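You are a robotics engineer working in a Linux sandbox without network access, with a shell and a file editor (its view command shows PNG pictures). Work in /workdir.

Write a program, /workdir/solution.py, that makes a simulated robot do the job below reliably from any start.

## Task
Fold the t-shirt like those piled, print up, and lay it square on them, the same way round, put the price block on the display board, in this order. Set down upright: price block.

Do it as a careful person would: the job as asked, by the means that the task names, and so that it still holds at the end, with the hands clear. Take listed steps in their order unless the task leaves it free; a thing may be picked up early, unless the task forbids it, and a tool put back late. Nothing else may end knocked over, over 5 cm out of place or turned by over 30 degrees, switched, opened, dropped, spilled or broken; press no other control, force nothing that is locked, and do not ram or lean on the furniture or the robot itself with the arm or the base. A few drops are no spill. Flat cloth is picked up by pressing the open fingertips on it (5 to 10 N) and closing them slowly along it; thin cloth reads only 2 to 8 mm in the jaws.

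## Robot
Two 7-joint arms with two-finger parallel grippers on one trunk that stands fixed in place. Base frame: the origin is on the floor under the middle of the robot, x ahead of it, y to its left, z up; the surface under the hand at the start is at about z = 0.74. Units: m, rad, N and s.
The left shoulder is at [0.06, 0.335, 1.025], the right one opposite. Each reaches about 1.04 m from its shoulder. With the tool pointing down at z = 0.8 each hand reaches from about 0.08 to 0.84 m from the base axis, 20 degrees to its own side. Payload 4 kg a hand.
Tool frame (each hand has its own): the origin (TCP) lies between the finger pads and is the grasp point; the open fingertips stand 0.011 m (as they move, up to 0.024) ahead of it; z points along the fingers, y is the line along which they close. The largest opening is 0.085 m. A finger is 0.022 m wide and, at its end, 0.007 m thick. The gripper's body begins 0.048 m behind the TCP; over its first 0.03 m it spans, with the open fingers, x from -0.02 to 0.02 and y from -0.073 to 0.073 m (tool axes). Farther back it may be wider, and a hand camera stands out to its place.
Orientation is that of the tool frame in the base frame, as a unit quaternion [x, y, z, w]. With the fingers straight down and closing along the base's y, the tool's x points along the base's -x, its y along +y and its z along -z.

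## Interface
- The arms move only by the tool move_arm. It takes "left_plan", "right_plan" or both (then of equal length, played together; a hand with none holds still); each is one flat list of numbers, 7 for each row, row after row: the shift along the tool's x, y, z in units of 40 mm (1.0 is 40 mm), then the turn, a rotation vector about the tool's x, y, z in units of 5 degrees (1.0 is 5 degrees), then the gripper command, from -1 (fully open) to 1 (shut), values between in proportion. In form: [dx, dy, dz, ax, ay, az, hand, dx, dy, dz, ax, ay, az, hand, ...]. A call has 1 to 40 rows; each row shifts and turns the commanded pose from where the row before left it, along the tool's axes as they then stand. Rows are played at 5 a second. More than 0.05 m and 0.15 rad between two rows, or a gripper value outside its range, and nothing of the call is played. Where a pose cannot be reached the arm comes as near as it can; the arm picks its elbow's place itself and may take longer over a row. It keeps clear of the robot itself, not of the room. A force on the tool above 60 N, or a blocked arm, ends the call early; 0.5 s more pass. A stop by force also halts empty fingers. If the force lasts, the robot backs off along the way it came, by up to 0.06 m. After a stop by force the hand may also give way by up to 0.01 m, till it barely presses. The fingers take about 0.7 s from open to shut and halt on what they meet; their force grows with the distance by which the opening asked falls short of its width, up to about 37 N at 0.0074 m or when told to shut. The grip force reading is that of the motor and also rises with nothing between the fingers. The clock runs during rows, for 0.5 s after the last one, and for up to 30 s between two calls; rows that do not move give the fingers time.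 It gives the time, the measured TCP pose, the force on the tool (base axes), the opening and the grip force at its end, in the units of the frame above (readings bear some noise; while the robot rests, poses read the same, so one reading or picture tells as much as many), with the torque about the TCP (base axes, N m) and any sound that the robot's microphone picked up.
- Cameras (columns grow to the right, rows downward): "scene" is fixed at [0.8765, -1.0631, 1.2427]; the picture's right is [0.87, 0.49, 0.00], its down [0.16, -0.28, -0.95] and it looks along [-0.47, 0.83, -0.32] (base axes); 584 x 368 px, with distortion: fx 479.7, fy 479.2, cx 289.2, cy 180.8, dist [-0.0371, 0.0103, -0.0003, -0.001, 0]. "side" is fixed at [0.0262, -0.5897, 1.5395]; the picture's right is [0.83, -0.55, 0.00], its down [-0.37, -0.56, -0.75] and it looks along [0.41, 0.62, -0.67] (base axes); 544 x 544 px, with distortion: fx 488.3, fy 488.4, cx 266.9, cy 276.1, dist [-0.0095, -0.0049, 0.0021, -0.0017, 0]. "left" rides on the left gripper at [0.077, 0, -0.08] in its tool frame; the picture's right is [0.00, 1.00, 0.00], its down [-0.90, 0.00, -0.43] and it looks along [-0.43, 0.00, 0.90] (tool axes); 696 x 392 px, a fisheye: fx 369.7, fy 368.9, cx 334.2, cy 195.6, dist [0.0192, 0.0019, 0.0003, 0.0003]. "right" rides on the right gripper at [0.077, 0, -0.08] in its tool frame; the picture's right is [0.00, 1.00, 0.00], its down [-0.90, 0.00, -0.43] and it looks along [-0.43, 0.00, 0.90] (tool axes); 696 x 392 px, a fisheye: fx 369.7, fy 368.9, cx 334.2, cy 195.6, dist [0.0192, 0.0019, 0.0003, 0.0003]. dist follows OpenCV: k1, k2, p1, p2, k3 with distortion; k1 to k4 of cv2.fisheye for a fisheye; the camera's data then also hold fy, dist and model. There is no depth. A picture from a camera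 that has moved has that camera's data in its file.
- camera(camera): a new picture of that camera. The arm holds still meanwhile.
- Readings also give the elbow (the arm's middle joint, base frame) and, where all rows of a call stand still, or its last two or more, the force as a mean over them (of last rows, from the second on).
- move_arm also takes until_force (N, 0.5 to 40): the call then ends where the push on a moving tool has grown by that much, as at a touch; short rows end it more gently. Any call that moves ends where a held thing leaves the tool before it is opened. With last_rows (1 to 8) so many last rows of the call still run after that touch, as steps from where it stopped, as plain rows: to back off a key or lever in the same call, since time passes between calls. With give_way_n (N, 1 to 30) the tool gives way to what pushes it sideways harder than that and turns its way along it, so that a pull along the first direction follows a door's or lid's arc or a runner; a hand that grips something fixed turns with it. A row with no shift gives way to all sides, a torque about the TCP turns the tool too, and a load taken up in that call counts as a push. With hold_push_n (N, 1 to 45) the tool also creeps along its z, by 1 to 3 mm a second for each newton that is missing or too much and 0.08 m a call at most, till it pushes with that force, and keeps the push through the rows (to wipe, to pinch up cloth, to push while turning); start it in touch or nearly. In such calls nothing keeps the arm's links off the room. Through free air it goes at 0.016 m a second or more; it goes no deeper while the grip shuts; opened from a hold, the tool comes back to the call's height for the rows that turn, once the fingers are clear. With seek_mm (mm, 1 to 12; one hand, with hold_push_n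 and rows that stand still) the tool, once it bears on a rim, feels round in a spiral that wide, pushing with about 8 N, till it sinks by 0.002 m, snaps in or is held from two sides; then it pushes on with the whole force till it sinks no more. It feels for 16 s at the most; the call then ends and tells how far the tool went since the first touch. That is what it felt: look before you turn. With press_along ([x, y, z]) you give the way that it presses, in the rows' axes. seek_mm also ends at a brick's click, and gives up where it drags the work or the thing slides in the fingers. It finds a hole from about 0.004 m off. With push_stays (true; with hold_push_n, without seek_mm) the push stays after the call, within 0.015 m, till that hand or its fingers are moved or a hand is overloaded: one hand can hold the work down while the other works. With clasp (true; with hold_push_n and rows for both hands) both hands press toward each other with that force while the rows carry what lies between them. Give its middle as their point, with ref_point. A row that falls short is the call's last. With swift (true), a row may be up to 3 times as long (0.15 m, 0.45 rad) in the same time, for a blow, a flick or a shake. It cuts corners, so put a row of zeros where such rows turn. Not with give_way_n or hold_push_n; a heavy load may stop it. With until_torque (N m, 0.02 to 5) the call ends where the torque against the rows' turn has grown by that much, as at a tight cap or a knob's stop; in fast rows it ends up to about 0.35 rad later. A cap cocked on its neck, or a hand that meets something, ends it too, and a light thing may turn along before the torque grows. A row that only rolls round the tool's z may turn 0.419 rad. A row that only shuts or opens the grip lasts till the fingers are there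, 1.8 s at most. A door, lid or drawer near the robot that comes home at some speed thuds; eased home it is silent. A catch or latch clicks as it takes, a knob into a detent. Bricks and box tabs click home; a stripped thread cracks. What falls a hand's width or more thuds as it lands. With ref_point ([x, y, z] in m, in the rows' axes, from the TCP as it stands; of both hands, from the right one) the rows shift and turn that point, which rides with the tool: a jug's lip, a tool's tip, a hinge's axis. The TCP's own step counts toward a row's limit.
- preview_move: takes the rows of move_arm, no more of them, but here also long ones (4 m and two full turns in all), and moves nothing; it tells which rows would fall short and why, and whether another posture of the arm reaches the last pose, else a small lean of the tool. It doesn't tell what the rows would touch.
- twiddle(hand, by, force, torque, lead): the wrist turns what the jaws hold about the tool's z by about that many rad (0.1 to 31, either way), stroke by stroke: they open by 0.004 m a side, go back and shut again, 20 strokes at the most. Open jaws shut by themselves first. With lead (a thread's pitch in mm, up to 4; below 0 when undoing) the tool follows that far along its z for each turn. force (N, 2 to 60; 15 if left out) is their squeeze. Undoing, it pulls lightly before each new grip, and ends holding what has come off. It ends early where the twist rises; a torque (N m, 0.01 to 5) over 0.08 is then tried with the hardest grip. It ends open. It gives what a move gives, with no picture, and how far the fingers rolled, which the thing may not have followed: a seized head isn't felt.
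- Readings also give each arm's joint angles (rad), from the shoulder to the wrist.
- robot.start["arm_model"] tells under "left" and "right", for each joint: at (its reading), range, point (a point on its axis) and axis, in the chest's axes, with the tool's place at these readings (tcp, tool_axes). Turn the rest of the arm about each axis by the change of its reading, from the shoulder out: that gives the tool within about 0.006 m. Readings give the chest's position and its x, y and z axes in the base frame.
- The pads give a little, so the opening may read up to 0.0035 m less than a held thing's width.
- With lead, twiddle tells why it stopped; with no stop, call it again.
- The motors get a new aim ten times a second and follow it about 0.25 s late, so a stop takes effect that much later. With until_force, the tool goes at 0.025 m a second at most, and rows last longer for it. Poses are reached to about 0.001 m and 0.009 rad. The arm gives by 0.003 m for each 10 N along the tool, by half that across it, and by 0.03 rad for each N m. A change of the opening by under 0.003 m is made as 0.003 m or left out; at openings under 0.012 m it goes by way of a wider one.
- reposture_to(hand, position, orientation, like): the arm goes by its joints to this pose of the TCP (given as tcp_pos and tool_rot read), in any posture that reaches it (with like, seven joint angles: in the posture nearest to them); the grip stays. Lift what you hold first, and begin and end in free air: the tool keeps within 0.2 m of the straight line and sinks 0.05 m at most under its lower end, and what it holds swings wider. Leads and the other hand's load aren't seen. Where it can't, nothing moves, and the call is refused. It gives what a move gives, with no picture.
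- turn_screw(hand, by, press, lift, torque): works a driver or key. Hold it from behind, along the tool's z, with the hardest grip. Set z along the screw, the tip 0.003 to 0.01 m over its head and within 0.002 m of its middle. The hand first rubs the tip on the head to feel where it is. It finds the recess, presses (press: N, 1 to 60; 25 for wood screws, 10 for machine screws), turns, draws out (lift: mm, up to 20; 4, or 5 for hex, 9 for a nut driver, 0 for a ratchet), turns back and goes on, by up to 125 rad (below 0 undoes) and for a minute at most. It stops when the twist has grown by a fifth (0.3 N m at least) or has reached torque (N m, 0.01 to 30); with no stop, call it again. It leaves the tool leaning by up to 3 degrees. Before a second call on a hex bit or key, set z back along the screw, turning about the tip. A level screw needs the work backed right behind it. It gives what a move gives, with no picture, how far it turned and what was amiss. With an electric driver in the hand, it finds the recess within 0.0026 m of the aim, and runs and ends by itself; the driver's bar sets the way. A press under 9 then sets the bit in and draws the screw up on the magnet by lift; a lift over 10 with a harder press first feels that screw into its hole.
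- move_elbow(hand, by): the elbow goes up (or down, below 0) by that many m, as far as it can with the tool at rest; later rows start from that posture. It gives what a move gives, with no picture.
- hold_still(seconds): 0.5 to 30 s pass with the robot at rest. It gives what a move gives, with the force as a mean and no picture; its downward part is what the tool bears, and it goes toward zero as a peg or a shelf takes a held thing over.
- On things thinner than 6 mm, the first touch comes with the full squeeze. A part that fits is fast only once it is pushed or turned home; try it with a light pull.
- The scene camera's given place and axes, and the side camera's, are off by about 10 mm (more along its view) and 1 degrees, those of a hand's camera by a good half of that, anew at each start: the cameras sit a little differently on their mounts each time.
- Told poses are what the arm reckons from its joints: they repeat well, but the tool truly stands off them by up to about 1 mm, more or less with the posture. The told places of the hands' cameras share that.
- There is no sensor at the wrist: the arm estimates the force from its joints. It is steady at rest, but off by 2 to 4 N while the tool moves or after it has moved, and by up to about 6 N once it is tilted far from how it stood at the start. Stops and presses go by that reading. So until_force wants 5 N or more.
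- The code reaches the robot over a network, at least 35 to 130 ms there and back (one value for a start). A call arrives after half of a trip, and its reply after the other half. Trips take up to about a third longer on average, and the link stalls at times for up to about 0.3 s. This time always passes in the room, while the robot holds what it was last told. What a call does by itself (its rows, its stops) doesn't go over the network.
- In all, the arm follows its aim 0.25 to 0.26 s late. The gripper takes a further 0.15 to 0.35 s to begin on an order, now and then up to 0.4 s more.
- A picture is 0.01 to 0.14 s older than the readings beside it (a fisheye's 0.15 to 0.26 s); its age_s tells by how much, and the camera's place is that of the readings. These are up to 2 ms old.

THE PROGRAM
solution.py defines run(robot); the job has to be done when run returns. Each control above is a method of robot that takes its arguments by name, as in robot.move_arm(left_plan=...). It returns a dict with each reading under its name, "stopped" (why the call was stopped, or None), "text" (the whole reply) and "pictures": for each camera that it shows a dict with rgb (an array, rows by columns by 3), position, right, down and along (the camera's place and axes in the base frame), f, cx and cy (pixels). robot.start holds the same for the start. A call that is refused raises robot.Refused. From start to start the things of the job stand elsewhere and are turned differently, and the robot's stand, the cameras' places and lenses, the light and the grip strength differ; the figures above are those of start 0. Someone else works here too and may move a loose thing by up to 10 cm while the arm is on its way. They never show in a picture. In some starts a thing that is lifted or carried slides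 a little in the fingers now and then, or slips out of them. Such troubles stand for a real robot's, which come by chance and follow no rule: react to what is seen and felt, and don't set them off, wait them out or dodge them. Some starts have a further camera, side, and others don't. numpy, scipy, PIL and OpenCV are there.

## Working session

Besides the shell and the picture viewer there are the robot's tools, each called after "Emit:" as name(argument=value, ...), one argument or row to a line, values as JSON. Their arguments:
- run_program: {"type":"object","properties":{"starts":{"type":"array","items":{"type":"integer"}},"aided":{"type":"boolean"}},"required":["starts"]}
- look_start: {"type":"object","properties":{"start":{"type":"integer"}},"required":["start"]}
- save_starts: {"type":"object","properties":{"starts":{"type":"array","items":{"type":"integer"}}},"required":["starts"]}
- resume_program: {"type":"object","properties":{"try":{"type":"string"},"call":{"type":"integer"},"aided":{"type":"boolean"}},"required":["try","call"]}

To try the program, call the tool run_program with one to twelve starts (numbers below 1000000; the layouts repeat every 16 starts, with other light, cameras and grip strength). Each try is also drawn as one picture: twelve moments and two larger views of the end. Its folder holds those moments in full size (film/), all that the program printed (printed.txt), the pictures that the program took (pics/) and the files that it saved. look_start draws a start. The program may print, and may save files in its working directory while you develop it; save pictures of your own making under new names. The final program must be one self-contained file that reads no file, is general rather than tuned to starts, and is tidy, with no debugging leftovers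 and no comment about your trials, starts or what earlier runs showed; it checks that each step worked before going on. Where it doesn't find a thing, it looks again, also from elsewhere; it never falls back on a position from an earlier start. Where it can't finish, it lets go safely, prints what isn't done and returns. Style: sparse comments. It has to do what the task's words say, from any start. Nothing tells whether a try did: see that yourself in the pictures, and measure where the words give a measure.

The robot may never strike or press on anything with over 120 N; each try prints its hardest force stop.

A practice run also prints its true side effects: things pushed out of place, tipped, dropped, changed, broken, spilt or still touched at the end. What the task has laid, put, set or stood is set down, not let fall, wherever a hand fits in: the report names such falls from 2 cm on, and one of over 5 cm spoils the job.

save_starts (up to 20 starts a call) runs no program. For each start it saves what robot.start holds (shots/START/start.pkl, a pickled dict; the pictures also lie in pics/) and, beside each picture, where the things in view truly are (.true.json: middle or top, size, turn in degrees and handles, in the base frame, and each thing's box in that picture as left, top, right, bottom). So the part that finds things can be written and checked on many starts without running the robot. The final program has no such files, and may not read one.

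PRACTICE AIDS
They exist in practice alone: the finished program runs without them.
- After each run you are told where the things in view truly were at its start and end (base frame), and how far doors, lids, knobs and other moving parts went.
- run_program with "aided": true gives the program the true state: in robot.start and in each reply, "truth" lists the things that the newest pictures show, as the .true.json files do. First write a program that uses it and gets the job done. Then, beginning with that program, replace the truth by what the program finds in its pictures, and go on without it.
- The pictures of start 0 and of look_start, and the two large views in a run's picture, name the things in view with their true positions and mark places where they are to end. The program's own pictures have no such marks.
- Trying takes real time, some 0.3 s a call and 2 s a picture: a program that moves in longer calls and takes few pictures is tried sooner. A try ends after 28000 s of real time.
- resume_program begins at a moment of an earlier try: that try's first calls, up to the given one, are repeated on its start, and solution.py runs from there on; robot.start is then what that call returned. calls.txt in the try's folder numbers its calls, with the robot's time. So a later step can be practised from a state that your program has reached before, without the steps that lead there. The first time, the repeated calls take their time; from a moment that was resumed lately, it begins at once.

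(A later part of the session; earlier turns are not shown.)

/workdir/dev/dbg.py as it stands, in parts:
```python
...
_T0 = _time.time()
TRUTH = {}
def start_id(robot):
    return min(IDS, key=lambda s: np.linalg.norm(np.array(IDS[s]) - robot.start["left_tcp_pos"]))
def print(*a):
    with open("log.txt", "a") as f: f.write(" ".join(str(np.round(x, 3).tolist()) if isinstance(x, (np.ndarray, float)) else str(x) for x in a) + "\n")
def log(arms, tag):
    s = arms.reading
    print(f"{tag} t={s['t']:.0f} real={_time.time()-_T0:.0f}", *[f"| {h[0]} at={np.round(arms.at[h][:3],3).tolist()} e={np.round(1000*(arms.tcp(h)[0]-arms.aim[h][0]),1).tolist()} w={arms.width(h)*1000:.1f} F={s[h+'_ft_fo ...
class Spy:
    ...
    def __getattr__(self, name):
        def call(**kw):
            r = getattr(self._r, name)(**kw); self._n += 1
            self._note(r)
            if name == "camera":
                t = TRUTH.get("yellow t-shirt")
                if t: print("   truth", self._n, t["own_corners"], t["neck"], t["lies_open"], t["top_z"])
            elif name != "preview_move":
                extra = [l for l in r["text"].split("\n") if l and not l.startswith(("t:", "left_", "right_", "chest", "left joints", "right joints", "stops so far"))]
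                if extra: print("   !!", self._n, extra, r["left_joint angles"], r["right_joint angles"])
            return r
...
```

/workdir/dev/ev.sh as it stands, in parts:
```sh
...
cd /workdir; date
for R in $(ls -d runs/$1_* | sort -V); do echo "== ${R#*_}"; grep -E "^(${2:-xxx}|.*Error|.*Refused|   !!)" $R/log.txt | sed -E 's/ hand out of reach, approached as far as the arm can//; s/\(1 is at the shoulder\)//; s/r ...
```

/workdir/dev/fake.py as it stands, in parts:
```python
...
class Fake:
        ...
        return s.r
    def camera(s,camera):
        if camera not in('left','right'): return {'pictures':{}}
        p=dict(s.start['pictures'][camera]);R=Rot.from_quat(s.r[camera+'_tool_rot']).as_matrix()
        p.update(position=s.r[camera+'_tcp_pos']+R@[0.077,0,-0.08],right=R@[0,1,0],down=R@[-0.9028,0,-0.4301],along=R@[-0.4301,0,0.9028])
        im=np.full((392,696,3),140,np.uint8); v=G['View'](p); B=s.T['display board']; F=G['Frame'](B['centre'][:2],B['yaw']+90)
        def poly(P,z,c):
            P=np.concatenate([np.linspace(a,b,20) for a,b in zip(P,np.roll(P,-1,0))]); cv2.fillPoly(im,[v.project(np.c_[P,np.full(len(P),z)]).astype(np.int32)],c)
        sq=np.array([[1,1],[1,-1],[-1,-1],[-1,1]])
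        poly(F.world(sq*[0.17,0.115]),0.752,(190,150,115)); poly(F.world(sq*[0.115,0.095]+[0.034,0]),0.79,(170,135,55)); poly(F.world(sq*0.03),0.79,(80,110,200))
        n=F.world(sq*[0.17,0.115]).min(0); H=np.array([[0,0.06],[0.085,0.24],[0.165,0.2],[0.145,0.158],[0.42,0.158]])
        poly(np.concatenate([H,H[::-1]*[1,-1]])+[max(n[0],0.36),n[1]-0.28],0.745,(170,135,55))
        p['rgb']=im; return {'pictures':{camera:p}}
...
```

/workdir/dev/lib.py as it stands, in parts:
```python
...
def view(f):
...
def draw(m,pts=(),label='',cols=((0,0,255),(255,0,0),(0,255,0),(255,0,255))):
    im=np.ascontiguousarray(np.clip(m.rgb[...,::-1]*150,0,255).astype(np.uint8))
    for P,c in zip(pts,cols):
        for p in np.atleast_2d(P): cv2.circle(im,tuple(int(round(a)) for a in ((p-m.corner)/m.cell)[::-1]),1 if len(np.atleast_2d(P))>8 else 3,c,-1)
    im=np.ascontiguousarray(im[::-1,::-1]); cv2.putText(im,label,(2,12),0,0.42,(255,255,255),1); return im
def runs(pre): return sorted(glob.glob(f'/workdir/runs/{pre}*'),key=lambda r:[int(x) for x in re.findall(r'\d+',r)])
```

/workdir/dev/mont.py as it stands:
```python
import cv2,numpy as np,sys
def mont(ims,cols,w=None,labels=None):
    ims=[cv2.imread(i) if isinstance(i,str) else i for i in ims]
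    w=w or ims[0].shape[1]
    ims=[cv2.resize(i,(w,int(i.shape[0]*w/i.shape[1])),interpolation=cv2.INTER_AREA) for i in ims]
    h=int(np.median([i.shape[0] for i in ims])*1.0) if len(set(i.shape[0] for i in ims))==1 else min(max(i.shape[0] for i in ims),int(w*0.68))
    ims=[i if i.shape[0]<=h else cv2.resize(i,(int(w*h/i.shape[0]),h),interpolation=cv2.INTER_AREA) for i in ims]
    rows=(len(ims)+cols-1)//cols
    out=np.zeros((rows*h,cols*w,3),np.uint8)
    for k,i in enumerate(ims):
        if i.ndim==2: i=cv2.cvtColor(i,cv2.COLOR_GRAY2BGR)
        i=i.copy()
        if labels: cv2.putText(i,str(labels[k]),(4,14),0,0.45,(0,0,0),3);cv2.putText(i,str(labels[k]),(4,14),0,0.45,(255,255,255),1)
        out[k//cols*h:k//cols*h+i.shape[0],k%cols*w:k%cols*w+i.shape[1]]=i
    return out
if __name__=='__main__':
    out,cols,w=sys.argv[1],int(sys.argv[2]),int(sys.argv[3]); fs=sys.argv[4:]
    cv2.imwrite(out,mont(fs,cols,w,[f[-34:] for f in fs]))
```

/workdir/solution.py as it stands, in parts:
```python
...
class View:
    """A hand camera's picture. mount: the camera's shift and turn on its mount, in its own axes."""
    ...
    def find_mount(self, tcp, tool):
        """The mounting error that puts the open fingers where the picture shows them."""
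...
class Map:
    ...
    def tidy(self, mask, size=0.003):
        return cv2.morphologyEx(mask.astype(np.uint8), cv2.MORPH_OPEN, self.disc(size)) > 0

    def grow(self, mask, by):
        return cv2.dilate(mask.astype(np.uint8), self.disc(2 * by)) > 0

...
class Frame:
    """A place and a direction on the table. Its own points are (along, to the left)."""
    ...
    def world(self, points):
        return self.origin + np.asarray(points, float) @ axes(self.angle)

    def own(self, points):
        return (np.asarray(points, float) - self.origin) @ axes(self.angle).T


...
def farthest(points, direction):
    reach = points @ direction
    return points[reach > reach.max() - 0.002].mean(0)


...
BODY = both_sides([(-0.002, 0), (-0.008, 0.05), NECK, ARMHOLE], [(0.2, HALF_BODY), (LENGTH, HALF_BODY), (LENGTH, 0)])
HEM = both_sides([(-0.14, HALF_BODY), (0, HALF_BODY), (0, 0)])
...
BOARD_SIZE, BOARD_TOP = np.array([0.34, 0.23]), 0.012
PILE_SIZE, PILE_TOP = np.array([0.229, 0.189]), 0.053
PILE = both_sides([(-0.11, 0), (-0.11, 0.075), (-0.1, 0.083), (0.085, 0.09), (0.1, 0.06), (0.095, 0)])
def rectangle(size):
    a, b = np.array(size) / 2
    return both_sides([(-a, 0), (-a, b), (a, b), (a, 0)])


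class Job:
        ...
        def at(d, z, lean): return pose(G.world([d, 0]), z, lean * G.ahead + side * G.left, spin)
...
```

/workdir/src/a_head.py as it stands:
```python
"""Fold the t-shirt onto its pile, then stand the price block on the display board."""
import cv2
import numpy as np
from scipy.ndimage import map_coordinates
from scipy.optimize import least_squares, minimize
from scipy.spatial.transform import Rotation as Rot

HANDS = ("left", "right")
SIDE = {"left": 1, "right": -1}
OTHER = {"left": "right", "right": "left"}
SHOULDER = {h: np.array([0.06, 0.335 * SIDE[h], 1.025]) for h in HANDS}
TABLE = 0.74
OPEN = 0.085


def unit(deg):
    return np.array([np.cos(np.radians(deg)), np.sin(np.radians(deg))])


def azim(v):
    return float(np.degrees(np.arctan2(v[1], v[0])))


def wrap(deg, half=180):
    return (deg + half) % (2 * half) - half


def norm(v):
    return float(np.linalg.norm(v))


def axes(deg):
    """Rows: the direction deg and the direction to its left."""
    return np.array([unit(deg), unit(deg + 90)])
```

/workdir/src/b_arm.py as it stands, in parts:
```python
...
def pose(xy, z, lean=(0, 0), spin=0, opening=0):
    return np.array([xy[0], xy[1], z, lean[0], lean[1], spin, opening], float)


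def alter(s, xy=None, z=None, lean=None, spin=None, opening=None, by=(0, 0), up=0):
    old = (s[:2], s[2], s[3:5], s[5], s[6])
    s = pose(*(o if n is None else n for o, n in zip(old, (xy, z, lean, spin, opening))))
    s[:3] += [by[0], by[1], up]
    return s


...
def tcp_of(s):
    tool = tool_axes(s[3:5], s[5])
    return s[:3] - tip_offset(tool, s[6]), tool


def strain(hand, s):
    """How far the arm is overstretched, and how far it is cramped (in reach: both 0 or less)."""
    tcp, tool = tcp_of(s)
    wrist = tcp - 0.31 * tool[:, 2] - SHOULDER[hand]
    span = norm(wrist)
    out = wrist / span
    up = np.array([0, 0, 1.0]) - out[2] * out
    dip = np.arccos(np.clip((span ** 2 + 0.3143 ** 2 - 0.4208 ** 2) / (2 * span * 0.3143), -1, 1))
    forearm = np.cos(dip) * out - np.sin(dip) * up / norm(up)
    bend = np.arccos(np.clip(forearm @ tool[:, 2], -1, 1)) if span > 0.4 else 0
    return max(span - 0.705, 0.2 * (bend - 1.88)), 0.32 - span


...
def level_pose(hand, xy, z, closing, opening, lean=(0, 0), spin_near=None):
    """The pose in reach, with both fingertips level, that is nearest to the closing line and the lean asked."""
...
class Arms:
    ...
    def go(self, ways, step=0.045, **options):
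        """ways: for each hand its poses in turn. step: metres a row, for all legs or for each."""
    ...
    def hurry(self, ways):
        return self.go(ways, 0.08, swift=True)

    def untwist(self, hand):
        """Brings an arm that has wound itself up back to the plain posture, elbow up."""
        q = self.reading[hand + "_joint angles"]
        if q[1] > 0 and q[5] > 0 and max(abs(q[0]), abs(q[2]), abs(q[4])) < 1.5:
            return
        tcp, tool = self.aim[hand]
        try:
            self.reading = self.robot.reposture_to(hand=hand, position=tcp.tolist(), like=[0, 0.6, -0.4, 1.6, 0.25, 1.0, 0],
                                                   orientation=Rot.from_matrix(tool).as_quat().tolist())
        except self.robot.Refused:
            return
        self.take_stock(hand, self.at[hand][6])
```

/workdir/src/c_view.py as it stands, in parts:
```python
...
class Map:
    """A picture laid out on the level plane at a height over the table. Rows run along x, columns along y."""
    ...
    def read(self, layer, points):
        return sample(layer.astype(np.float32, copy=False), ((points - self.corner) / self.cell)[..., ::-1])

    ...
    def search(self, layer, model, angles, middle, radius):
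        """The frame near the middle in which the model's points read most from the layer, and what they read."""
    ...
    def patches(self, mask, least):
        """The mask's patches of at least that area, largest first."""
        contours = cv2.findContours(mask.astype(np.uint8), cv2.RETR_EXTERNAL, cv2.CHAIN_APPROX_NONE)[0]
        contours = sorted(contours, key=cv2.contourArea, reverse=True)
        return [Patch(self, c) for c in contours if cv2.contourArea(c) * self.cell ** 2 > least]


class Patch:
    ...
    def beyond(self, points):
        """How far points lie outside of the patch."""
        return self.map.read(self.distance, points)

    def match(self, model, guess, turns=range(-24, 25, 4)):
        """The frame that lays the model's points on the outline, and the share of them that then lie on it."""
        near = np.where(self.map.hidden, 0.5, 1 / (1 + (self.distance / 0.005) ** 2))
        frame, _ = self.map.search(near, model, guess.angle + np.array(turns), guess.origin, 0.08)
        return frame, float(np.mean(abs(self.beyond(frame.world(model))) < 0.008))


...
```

View /tmp/m1.jpg

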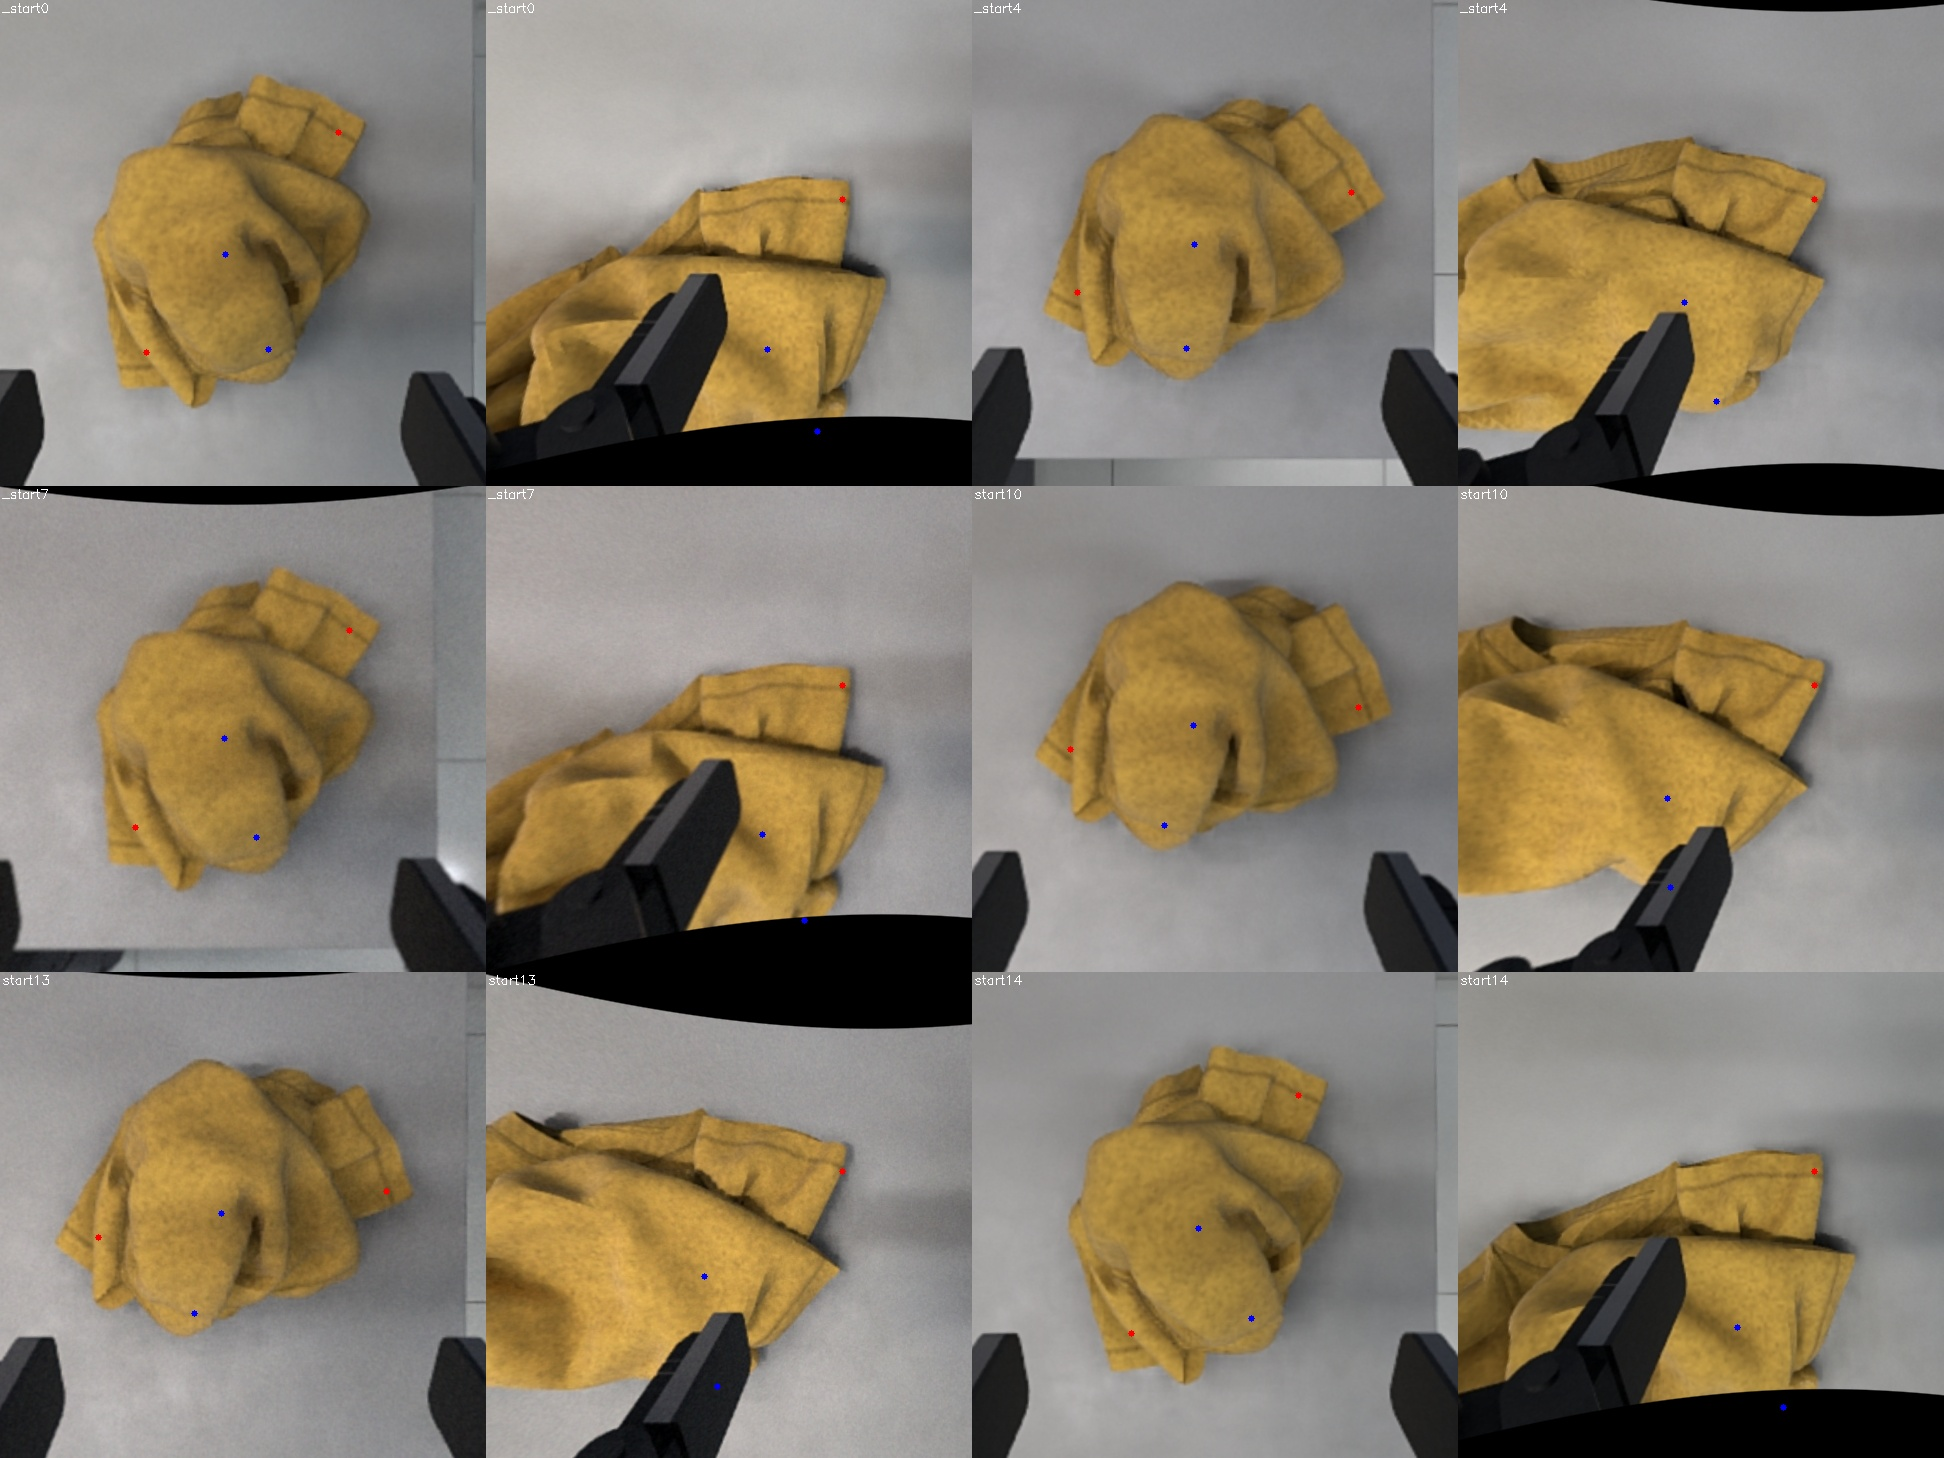

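```bash
cd /workdir && python3 - <<'E'
s=open('src/c_view.py').read()
s=s.replace('''    def match(self, model, guess''','''    def corners(self):
        """The outline's square corners: the tip and the directions of the two edges that leave it."""
        n = int(0.02 / self.map.cell)
        line = self.outline
        before, after = np.roll(line, n, 0) - line, np.roll(line, -n, 0) - line
        sharp = (before * after).sum(1) / (np.linalg.norm(before, axis=1) * np.linalg.norm(after, axis=1) + 1e-9)
        sharp[self.beyond(line + (before + after) / 2) > 0] = -1
        found = []
        while sharp.max() > -0.42:
            i = sharp.argmax()
            sharp[np.arange(i - n, i + n + 1) % len(line)] = -1
            edges = [line[(i + way * n) % len(line)] - line[(i + way * (n // 4)) % len(line)] for way in (-1, 1)]
            found.append((line[i], *map(azim, edges)))
        return found

    def match(self, model, guess''')
open('src/c_view.py','w').write(s)
E
cat > /tmp/a.py <<'E'
exec(open('/workdir/dev/lib.py').read())
from itertools import combinations
ims=[];lab=[]
for R in runs('008'):
    fs=sorted(glob.glob(R+'/pics/*right.png'))[1:3]
    L=open(R+'/log.txt').read()
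    tr=[np.array(eval(re.search(r'\[\[.*\]\]',l).group(0)))[:,:2] for l in L.split('\n') if 'truth' in l]
    m=Map(view(fs[0]),tr[1][2:].mean(0),0.17,0.004,0.001); p=m.patches(m.cloth,0.01)[0]
    cs=p.corners(); pr=sorted(combinations(cs,2),key=lambda c:-norm(c[0][0]-c[1][0]))
    print(R[-7:],[round(norm(c[0][0]-c[1][0]),3) for c in pr[:2]],[np.round(c[1:]).tolist() for c in pr[0]])
    ims.append(draw(m,[[c[0] for c in cs],[c[0]+t*unit(a) for c in pr[0] for a in c[1:] for t in np.linspace(0,0.03,8)]],label=R[-7:]))
cv2.imwrite('/tmp/m1.jpg',mont(ims,6,280))
E
python3 /tmp/a.py
```

```text
_start0 [0.249, 0.237] [[152.0, 59.0], [11.0, -86.0]]
_start4 [0.25, 0.238] [[124.0, 31.0], [-22.0, -118.0]]
_start5 [0.25, 0.239] [[137.0, 43.0], [-8.0, -101.0]]
_start7 [0.248, 0.236] [[146.0, 54.0], [4.0, -94.0]]
_start8 [0.249, 0.23] [[133.0, 41.0], [-11.0, -108.0]]
_start9 [0.248, 0.227] [[137.0, 47.0], [-4.0, -101.0]]
start10 [0.249, 0.238] [[112.0, 22.0], [-31.0, -129.0]]
start11 [0.248, 0.238] [[141.0, 49.0], [0.0, -98.0]]
start13 [0.25, 0.24] [[112.0, 22.0], [-31.0, -126.0]]
start14 [0.25, 0.237] [[162.0, 65.0], [15.0, -82.0]]
start15 [0.249, 0.238] [[146.0, 54.0], [0.0, -98.0]]
start16 [0.25, 0.237] [[152.0, 62.0], [11.0, -86.0]]
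```

View /tmp/m1.jpg

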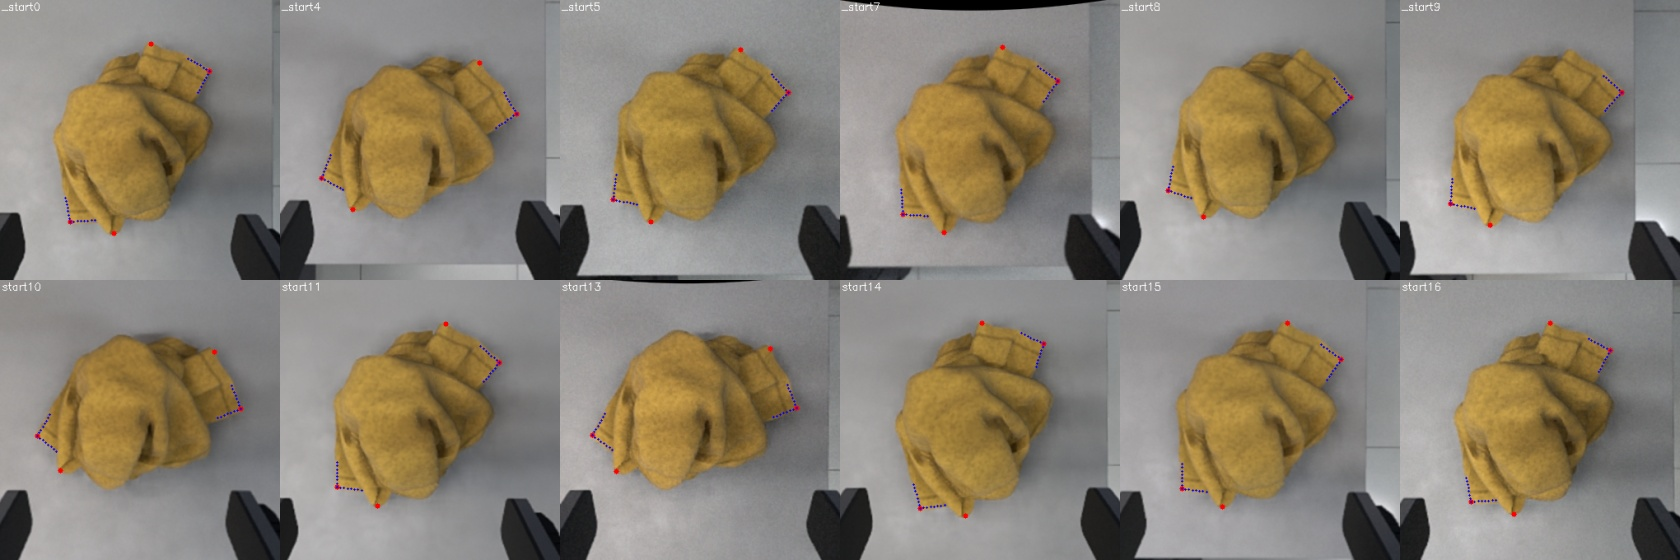

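```bash
cd /workdir && python3 - <<'E'
s=open('src/b_arm.py').read()
s=s.replace('''def strain(hand, s):
    """How far the arm is overstretched, and how far it is cramped (in reach: both 0 or less)."""
    tcp, tool = tcp_of(s)
    wrist = tcp - 0.31 * tool[:, 2] - SHOULDER[hand]
    span = norm(wrist)
    out = wrist / span
    up = np.array([0, 0, 1.0]) - out[2] * out
    dip = np.arccos(np.clip((span ** 2 + 0.3143 ** 2 - 0.4208 ** 2) / (2 * span * 0.3143), -1, 1))
    forearm = np.cos(dip) * out - np.sin(dip) * up / norm(up)
    bend = np.arccos(np.clip(forearm @ tool[:, 2], -1, 1)) if span > 0.4 else 0
''','''def joints_of(hand, tcp, tool):
    """Where the elbow, when it is up, and the wrist are, from the shoulder."""
    wrist = tcp - 0.31 * tool[:, 2] - SHOULDER[hand]
    span = norm(wrist)
    out = wrist / span
    up = np.array([0, 0, 1.0]) - out[2] * out
    dip = np.arccos(np.clip((span ** 2 + FOREARM ** 2 - UPPER_ARM ** 2) / (2 * span * FOREARM), -1, 1))
    return wrist - FOREARM * (np.cos(dip) * out - np.sin(dip) * up / norm(up)), wrist


def strain(hand, s):
    """How far the arm is overstretched, and how far it is cramped (in reach: both 0 or less)."""
    tcp, tool = tcp_of(s)
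    elbow, wrist = joints_of(hand, tcp, tool)
    span = norm(wrist)
    bend = np.arccos(np.clip((wrist - elbow) @ tool[:, 2] / FOREARM, -1, 1)) if span > 0.4 else 0
''')
s=s.replace('''    def untwist(self, hand):''','''    def raise_elbows(self):
        for h in HANDS:
            sag = SHOULDER[h][2] + joints_of(h, *self.aim[h])[0][2] - self.reading[h + "_elbow"][2]
            if sag > 0.05:
                try:
                    self.reading = self.robot.move_elbow(hand=h, by=float(min(sag - 0.015, 0.2)))
                except self.robot.Refused:
                    pass

    def untwist(self, hand):''')
open('src/b_arm.py','w').write(s)
s=open('src/a_head.py').read()
s=s.replace('TABLE = 0.74','UPPER_ARM, FOREARM = 0.4208, 0.3143\nTABLE = 0.74').replace('import cv2\n','from itertools import combinations\n\nimport cv2\n')
open('src/a_head.py','w').write(s)
s=open('dev/dbg.py').read()
s=s.replace('''                if extra: print''','''                extra = [l for l in extra if not (l.startswith("hardest") and l in _SEEN)]; _SEEN.update(extra)
                if extra: print''').replace('TRUTH = {}','TRUTH = {}; _SEEN = set()')
open('dev/dbg.py','w').write(s)
E
grep -h "hardest" runs/008_start4/log.txt | head -2 | cut -c1-400
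cat > dev/j3.py <<'E'
class Job:
    def __init__(self, robot):
        self.robot = robot
        self.arms = Arms(robot)
        self.mount = {h: View(robot.start["pictures"][h]).find_mount(*self.arms.tcp(h)) for h in HANDS}

    def view(self, hand):
        return View(self.robot.camera(camera=hand)["pictures"][hand], self.mount[hand])

    def over(self, xy, height, spin=0):
        return pose(np.array(xy) - 0.031 * unit(spin), height - 0.115, 25 * unit(spin), spin, OPEN)

    def parked(self, h):
        return pose(self.bench.origin + [0.12, SIDE[h] * 0.46], 0.22, (0, -10 * SIDE[h]), 0, 0.035)

    def shirt(self, xy, height=0.54, level=0.005):
        s = self.over(xy, height)
        self.arms.hurry({"right": [s, s], "left": [self.parked("left")]})
        for h in HANDS: self.arms.untwist(h)
        chart = Map(self.view("right"), xy, 0.4, level)
        self.arms.raise_elbows()
        free = ~(abs(self.board.own(chart.xy)) < BOARD_SIZE / 2 + 0.012).all(-1) & (chart.xy[..., 1] < self.board.origin[1])
        return chart.patches((chart.cloth | chart.print & chart.grow(chart.cloth, 0.03)) & free, 0.01)[0]

    def pinch(self, spots, shut=0, high=0.1):
        a = self.arms
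        a.hurry({h: [alter(spots[h], up=high) if h in spots else self.parked(h)] for h in HANDS})
        a.go({h: [alter(s, up=0.055), alter(s, up=0.012), s, s] + [alter(s, opening=shut)] * 2 for h, s in spots.items()})
        log(a, "pinch")

    def let_go(self, away, opening=0.025, far=0.02):
        a = self.arms
        opened = {h: alter(a.at[h], opening=opening) for h in away}
        a.go({h: [s, s, alter(s, by=far * away[h], up=0.004), alter(s, by=(far + 0.02) * away[h], up=0.07)] for h, s in opened.items()}, [1, 1, 0.025, 0.045])

    def survey(self):
        start = self.robot.start["pictures"]
        chart = Map(View(start["left"], self.mount["left"]), self.arms.at["left"][:2] + [0.1, 0.05], 0.4, 0.03, 0.003)
        pile = max(chart.patches(chart.cloth & (chart.warmth > 0.52), 0.01), key=lambda p: (p.mask & chart.print).sum()).middle
        chart = Map(View(start["right"], self.mount["right"]), self.arms.at["right"][:2] + [0.1, -0.1], 0.4, 0.03, 0.003)
        heap = max(chart.patches(chart.cloth, 0.005), key=lambda p: p.area * (norm(p.middle - pile) > 0.3)).middle
        a = self.arms
        ways = {"left": [self.over(pile - [0.06, 0], 0.42)] * 2, "right": [self.over(heap - [0.01, 0], 0.34)] * 2}
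        a.hurry(ways); log(a, "survey")
        v = self.view("left")
        chart = Map(self.view("right"), heap, 0.22, 0.004, 0.001)
        self.heap = chart.patches(chart.cloth, 0.01)[0]
        chart = Map(v, pile, 0.3, BOARD_TOP)
        p = chart.patches(chart.tidy(chart.warmth > 0.2) & ~chart.hidden, 0.03)[0]
        self.board, q = p.match(rectangle(BOARD_SIZE), Frame(p.middle, 0))
        chart = Map(v, pile, 0.2, PILE_TOP - 0.005)
        p = chart.patches(chart.tidy(chart.cloth & (chart.warmth > 0.52), 0.01), 0.02)[0]
        self.pile, q2 = p.match(PILE, Frame(p.middle, self.board.angle))
        print("board", self.board.origin, self.board.angle, q, "pile", self.pile.origin, self.pile.angle, q2)
        near = self.board.world(rectangle(BOARD_SIZE)).min(0)
        y = min(near[1] - 0.3, max(0, heap[1] + 0.15))
        turn = np.clip(-45 * y, -8, 13)
        self.bench = Frame([max(near[0] - 0.005, 0.39), y - 0.15 * unit(turn)[1]], turn)

    def both(self, *stops, **kw):
        return self.arms.go({h: [s[h] for s in stops] for h in HANDS}, **kw)

    def pair(self, F, along, z, half, lean, inward, spin, opening=0):
        return {h: pose(F.world([along, SIDE[h] * half]), z, lean * F.ahead - SIDE[h] * inward * F.left, F.angle + spin[h], opening) for h in HANDS}

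    def first_lay(self, P):
        a = self.arms
        cuffs = max(combinations(self.heap.corners(), 2), key=lambda c: norm(c[0][0] - c[1][0]))
        spots = {}
        for h, (tip, top, cuff) in zip(HANDS, sorted(cuffs, key=lambda c: -c[0][1])):
            spots[h] = level_pose(h, Frame(tip, top).world([0.012, -P["bite"]]), 0, top + 90, 0.03)
            print("cuff", tip, top, spots[h][3:6])
        a.hurry({h: [alter(spots[h], z=0.2, by=[0, SIDE[h] * 0.04])] for h in HANDS})
        self.pinch(spots, high=0.12)
        p = lambda along, z, half, lean=0: self.pair(self.bench, along, z, half, lean, 15, {"left": -80, "right": -80})
        H = P["H"]
        self.both({h: alter(a.at[h], z=0.17, by=[0, SIDE[h] * 0.02]) for h in HANDS}, p(0.24, 0.38, 0.205), p(0.37, 0.37, H))
        self.robot.camera(camera="scene")
        self.both(p(0.35, 0.28, H), p(0.18, 0.1, H, 15), p(0.06, 0.012, H, 30))
        log(a, "laid")
        self.let_go({h: -self.bench.ahead for h in HANDS}, 0.03, 0.015)

    def hem_hang(self, P):
        a = self.arms
        shirt = self.shirt(self.bench.world([0.17, 0]), 0.5)
        F, q = shirt.match(HEM, Frame(self.bench.world([0.35, 0]), self.bench.angle))
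        C = F.own(shirt.outline)
        L = -C[abs(C[:, 1]) < 0.05, 0].min()
        print("hem", self.bench.own(F.origin), F.angle - self.bench.angle, q, L)
        spots = {}
        for h in HANDS:
            sg = SIDE[h]
            c = farthest(C, [1, sg])
            spots[h] = level_pose(h, F.world(c - [0.008, sg * 0.011]), 0, F.angle + sg * 20, 0.034, -sg * 15 * F.left, -60 * sg)
        self.pinch(spots)
        half = norm(spots["left"][:2] - spots["right"][:2]) / 2 + 0.002
        p = lambda along, z, lean=0: self.pair(self.bench, along, z, half, lean, 15, {"left": -70, "right": 70})
        x0 = self.bench.own(F.origin)[0] - L
        R = L + P["up"]
        th = P["th"]
        arc = lambda r, t: p(x0 + r * unit(t)[0], r * unit(t)[1])
        self.both({h: alter(a.at[h], z=0.06, by=-0.015 * F.ahead) for h in HANDS}, arc(L - 0.01, 35), arc(L, 60), arc(R, th), arc(R, th)); log(a, "hang")
        self.robot.camera(camera="scene")
        a.raise_elbows()
        self.both(arc(R, 55), arc(R, 30), p(x0 + R + 0.01, 0.04), p(max(0.425, x0 + R + 0.03), 0.006)); log(a, "laid")
        self.let_go({h: self.bench.ahead for h in HANDS}, far=0.02)

    def arc(self, s, to, top, lean, end, n=6):
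        out = []
        for t in np.arange(1, n + 1) / n:
            f = (1 - np.cos(np.pi * t)) / 4 + t / 2
            out.append(pose(s[:2] + f * (to - s[:2]), top * np.sin(np.pi * t) + end * t, s[3:5] + (np.array(lean) - s[3:5]) * t, s[5], 0))
        return out

    def sides(self, P):
        a = self.arms
        mid = self.bench.world([0.18, 0])
        shirt = self.shirt(mid)
        F, q = shirt.match(BODY, Frame(self.bench.world([0.02, 0]), self.bench.angle))
        print("flat", F.origin, F.angle, q)
        def fold(h, spot, closing, opening, top, end, line, pull):
            out = SIDE[h] * F.left
            s = level_pose(h, F.world(spot), 0, closing, opening, (0, 0), -SIDE[h] * 45)
            self.pinch({h: s})
            r = abs(spot[1]) - line
            a.go({h: self.arc(s, s[:2] - 2 * r * out + pull * F.ahead, top * r, 35 * out, end)}); log(a, "folded")
            self.let_go({h: -out}, far=0.015)
        for h in HANDS[::-1]:
            sg = SIDE[h]
            C = F.own(shirt.outline) * [1, sg]
            c = farthest(C, [1, 1])
            fold(h, (c - [P["hs"], 0.006]) * [1, sg], F.angle + 90, 0.03, 0.8, 0.008, 0.094, 0.004)
            C = C[(C[:, 0] < 0.25) & (C[:, 1] > min(0.178, C[:, 1].max() - 0.01))]
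            top, low = farthest(C, unit(105)), farthest(C, unit(25))
            print("cuff", top, low)
            fold(h, (low + P["g"] * (top - low) - 0.007 * unit(65)) * [1, sg], F.angle + sg * 70, 0.03, P["top"], 0.016, 0.097, -P["pull"])
            shirt = self.shirt(mid)
        self.robot.camera(camera="scene")
        C = F.own(shirt.outline)
        band = C[(C[:, 0] > 0.03) & (C[:, 0] < 0.2)]
        return shirt, Frame(F.world([C[:, 0].min() + 0.008, (band[:, 1].max() + band[:, 1].min()) / 2]), F.angle)

    def across(self, F, along, z, half, lean=0, opening=0, inward=25):
        return self.pair(F, along, z, half, lean, inward, {"left": -90, "right": 90}, opening)

    def half(self, shirt, F, P):
        a = self.arms
        C = F.own(shirt.outline)
        spots = {}
        for h in HANDS:
            sg = SIDE[h]
            c = farthest(C, [1, sg])
            spots[h] = level_pose(h, F.world(c - [0.006, sg * 0.018]), 0, F.angle, 0.032, -sg * F.left * 25, -sg * 80)
        self.pinch(spots)
        w = self.w = norm(spots["left"][:2] - spots["right"][:2]) / 2
        p = lambda *k: self.across(F, *k)
        self.both({h: alter(a.at[h], z=0.05, by=-0.02 * F.ahead) for h in HANDS}, p(0.33, 0.12, w), p(0.22, 0.15, w))
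        a.raise_elbows()
        self.both(p(0.12, 0.12, w, 5), p(0.055, 0.06, w, 10), p(0.04, 0.02, w, 10 if P["T"] == 3 else 30)); log(a, "half")

    def lay(self, F, P, shut):
        a, G, w = self.arms, self.pile, self.w
        p = lambda along, z, lean=0: self.across(F, along, z, w, lean, shut)
        g = lambda along, z, lean=0: self.across(G, along, z + PILE_TOP, w, lean, shut)
        T = P["T"]
        if T == 3:
            self.both(p(0.03, 0.07), p(0.09, 0.17), p(0.18, 0.24), p(0.19, 0.31))
            a.raise_elbows()
            self.both(g(-0.115, 0.26), g(-0.115, 0.24)); log(a, "carry"); self.robot.camera(camera="scene")
            self.both(g(-0.1, 0.2), g(-0.02, 0.17), g(0.05, 0.1), g(0.08, 0.04), g(0.085, 0.012), step=0.03)
        if T == 1:
            self.both(p(0.18, 0.07), p(0.12, 0.17), p(0.03, 0.24), p(0.03, 0.31))
            a.raise_elbows()
            self.both(g(0.14, 0.26), g(0.14, 0.24)); log(a, "carry"); self.robot.camera(camera="scene")
            self.both(g(0.11, 0.19), g(0.02, 0.16), g(-0.05, 0.09, 15), g(-0.08, 0.04, 30), g(-0.088, 0.012, 35), step=0.03)
        if T == 2:
            self.both(p(0.03, 0.1), p(0.12, 0.29), p(0.25, 0.4), p(0.25, 0.51))
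            a.raise_elbows()
            self.both(g(0.1, 0.46), g(0.11, 0.44)); log(a, "carry"); self.robot.camera(camera="scene")
            self.both(g(0.08, 0.39), g(-0.02, 0.31), g(-0.125, 0.22), g(-0.1, 0.195), g(-0.02, 0.17), g(0.05, 0.1), g(0.08, 0.04), g(0.085, 0.02), step=0.03)
        log(a, "placed")
        self.robot.camera(camera="scene")
        self.let_go({h: G.ahead * (-1 if T == 1 else 1) for h in HANDS}, 0.035, 0.015)

    def finish(self):
        a, G = self.arms, self.pile
        a.hurry({h: [alter(a.at[h], z=0.22)] for h in HANDS})
        a.hurry({"right": [self.parked("right")]})
        s = self.over(G.world([-0.02, 0]), 0.42)
        a.hurry({"left": [s, s]})
        self.view("left"); self.robot.camera(camera="scene"); log(a, "end")


def run(robot):
    key = start_id(robot)
    names = "bite H up th hs g top pull T soft".split()
    P = dict(zip(names, {
        0: (0.005, 0.225, 0.0, 85, 0.03, 0.35, 0.8, 0.015, 3, 0),
        16: (0.003, 0.23, 0.02, 85, 0.06, 0.2, 0.6, 0.025, 1, 0),
        14: (0.005, 0.225, 0.04, 80, 0.03, 0.5, 0.8, 0.025, 5, 0),
        7: (0.007, 0.22, 0.02, 70, 0.06, 0.35, 0.8, 0.0, 3, 0.005),
        4: (0.005, 0.23, 0.0, 100, 0.03, 0.2, 0.8, 0.015, 2, 0),
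        5: (0.003, 0.225, 0.02, 95, 0.06, 0.5, 0.6, 0.015, 3, 0),
        8: (0.005, 0.235, 0.04, 70, 0.09, 0.35, 0.8, 0.015, 1, 0.005),
        13: (0.005, 0.225, 0.02, 85, 0.03, 0.35, 0.6, 0.015, 2, 0),
        9: (0.007, 0.23, -0.01, 100, 0.06, 0.35, 0.8, 0.025, 3, 0.005),
        11: (0.005, 0.22, 0.06, 80, 0.09, 0.2, 0.8, 0.025, 1, 0),
        15: (0.003, 0.23, 0.01, 75, 0.03, 0.35, 0.95, 0.015, 2, 0),
        6: (0.005, 0.225, 0.02, 85, 0.06, 0.35, 0.8, 0.015, 3, 0)}[key]))
    print(P)
    j = Job(robot); a = j.arms
    j.survey()
    j.first_lay(P)
    j.hem_hang(P)
    shirt, F = j.sides(P)
    T = P["T"]; soft = P["soft"]
    if T != 2: j.half(shirt, F, P)
    if T == 3:
        p = lambda along, z, o: j.across(F, along, z, j.w, 0, o)
        j.both(p(0.018, 0.022, 0.055), p(0.018, 0.022, 0.055), p(0.018, 0.008, 0.055), p(0.018, 0, 0.055), p(0.018, 0, 0.055))
        robot.camera(camera="scene")
        j.both(p(0.03, 0, 0.03), p(0.035, 0, soft), p(0.035, 0, soft), step=0.006); log(a, "regrip")
    if T in (1, 5):
        j.let_go({h: -F.ahead for h in HANDS}, far=0.015)
        shirt = j.shirt(F.world([0.1, 0]), 0.4, 0.012)
        C = F.own(shirt.outline); print("packet", C.min(0), C.max(0))
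    if T == 1:
        spots = {h: level_pose(h, F.world(farthest(C, [1, SIDE[h] * 0.6]) - [0.012, SIDE[h] * 0.014]), 0, F.angle, 0.045, -SIDE[h] * F.left * 25, -SIDE[h] * 80) for h in HANDS}
        j.pinch(spots, soft)
        j.w = min(norm(spots["left"][:2] - spots["right"][:2]) / 2, 0.08)
    if T == 2:
        j.w = 0.07
        j.pinch(j.across(F, 0.016, 0, j.w, 0, 0.04))
    if T == 5:
        G = j.pile
        p = lambda F, along, z, o=0: pose(F.world([along, 0]), z, (0, 0), F.angle - 90, o)
        j.pinch({"left": p(F, 0.02, 0, 0.06)})
        a.go({"left": [p(F, 0.03, 0.07), p(F, 0.09, 0.17), p(F, 0.18, 0.24), p(F, 0.19, 0.31), p(G, -0.115, 0.31), p(G, -0.115, 0.29)]}); robot.camera(camera="scene")
        a.go({"left": [p(G, x, z + PILE_TOP) for x, z in ((-0.1, 0.2), (-0.02, 0.17), (0.05, 0.1), (0.08, 0.04), (0.085, 0.012))]}, 0.03); robot.camera(camera="scene")
        j.let_go({"left": G.ahead}, 0.035, 0.015)
    else:
        j.lay(F, P, soft)
    j.finish()

E
cat src/[abcd]_*.py dev/j3.py dev/dbg.py > solution.py
python3 - <<'E'
s=open('/workdir/dev/fake.py').read()
s=s.replace("    def camera(s,camera):","    def move_elbow(s,**k): return s.r\n    def camera(s,camera):")
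s=s.replace("        poly(np.concatenate([H,","        s.n+=camera=='right'\n        if s.n==1: poly(G['Frame'](s.T['yellow t-shirt']['centre'][:2],-10).world(sq*0.088),0.745,(170,135,55))\n        else: poly(np.concatenate([H,")
open('/workdir/dev/fake.py','w').write(s)
E
python3 dev/fake.py 0 16 14 4 | grep -E "Error|File|^end|^cuff|^hem" | cut -c1-150
```

```text
   !! 42 ['the left forearm leant on something, up to 53 N', 'hardest press of base, trunk or arm so far: 51 N', 'stopped in row 7 (left hand): the arm was blocked (forearm on something outside); the commanded pose is now the measured one'] [0.391, 2.019, -2.391, 0.471, 0.787, 0.246, 2.388] [-0.466, 1.412, -0.29, 0.578, -0.62, 1.114, 1.716]
   !! 43 ['the left forearm leant on something, up to 10 N', 'hardest press of base, trunk or arm so far: 51 N'] [0.723, 1.152, -0.731, 1.742, -0.859, -1.049, 1.897] [-1.262, 0.929, -0.764, 2.25, -0.925, 0.154, 2.677]
cuff [0.46, -0.267] -3.814 [8.98, -0.599, -3.814]
cuff [0.601, -0.467] 172.405 [0.0, -0.0, -7.595]
hem [0.393, -0.018] -9.593 1.0 0.418
cuff [0.086, 0.235] [0.163, 0.197]
cuff [0.086, 0.238] [0.164, 0.199]
end t=95 real=1 | l at=[0.482, 0.238, 0.305] e=[0.0, 0.0, 0.0] w=85.0 F=[0.0, 0.0, 0.0] el=1.43 o=[25, 0, 0] | r at=[0.51, -0.699, 0.22] e=[-0.0, 0.0,
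cuff [0.461, -0.264] -7.595 [8.921, -1.189, -7.595]
cuff [0.603, -0.467] 176.186 [0.0, -0.0, -3.814]
hem [0.395, -0.021] -9.459 1.0 0.421
cuff [0.084, 0.24] [0.162, 0.2]
cuff [0.084, 0.239] [0.162, 0.199]
end t=98 real=2 | l at=[0.477, 0.259, 0.305] e=[0.0, -0.0, 0.0] w=85.0 F=[0.0, 0.0, 0.0] el=1.41 o=[25, 0, 0] | r at=[0.51, -0.695, 0.22] e=[0.0, -0.0
cuff [0.614, 0.099] -97.595 [-0.0, -0.0, -97.595]
cuff [0.416, -0.043] 82.405 [0.0, 0.0, 82.405]
hem [0.377, 0.084] 7.853 0.51 0.417
cuff [0.088, 0.238] [0.165, 0.199]
cuff [0.085, 0.235] [0.163, 0.197]
end t=100 real=3 | l at=[0.483, 0.665, 0.305] e=[0.0, 0.0, 0.0] w=85.0 F=[0.0, 0.0, 0.0] el=1.43 o=[25, 0, 0] | r at=[0.51, -0.267, 0.22] e=[0.0, -0.0
cuff [0.373, -0.472] -11.31 [34.274, -24.276, -35.31]
cuff [0.515, -0.676] 168.69 [0.0, -0.0, -11.31]
hem [0.396, -0.029] -13.16 1.0 0.423
cuff [0.083, 0.239] [0.162, 0.2]
cuff [0.083, 0.239] [0.162, 0.199]
end t=92 real=5 | l at=[0.49, 0.079, 0.305] e=[0.0, 0.0, 0.0] w=85.0 F=[0.0, 0.0, 0.0] el=1.41 o=[25, 0, 0] | r at=[0.51, -0.829, 0.22] e=[0.0, 0.0, 0
```

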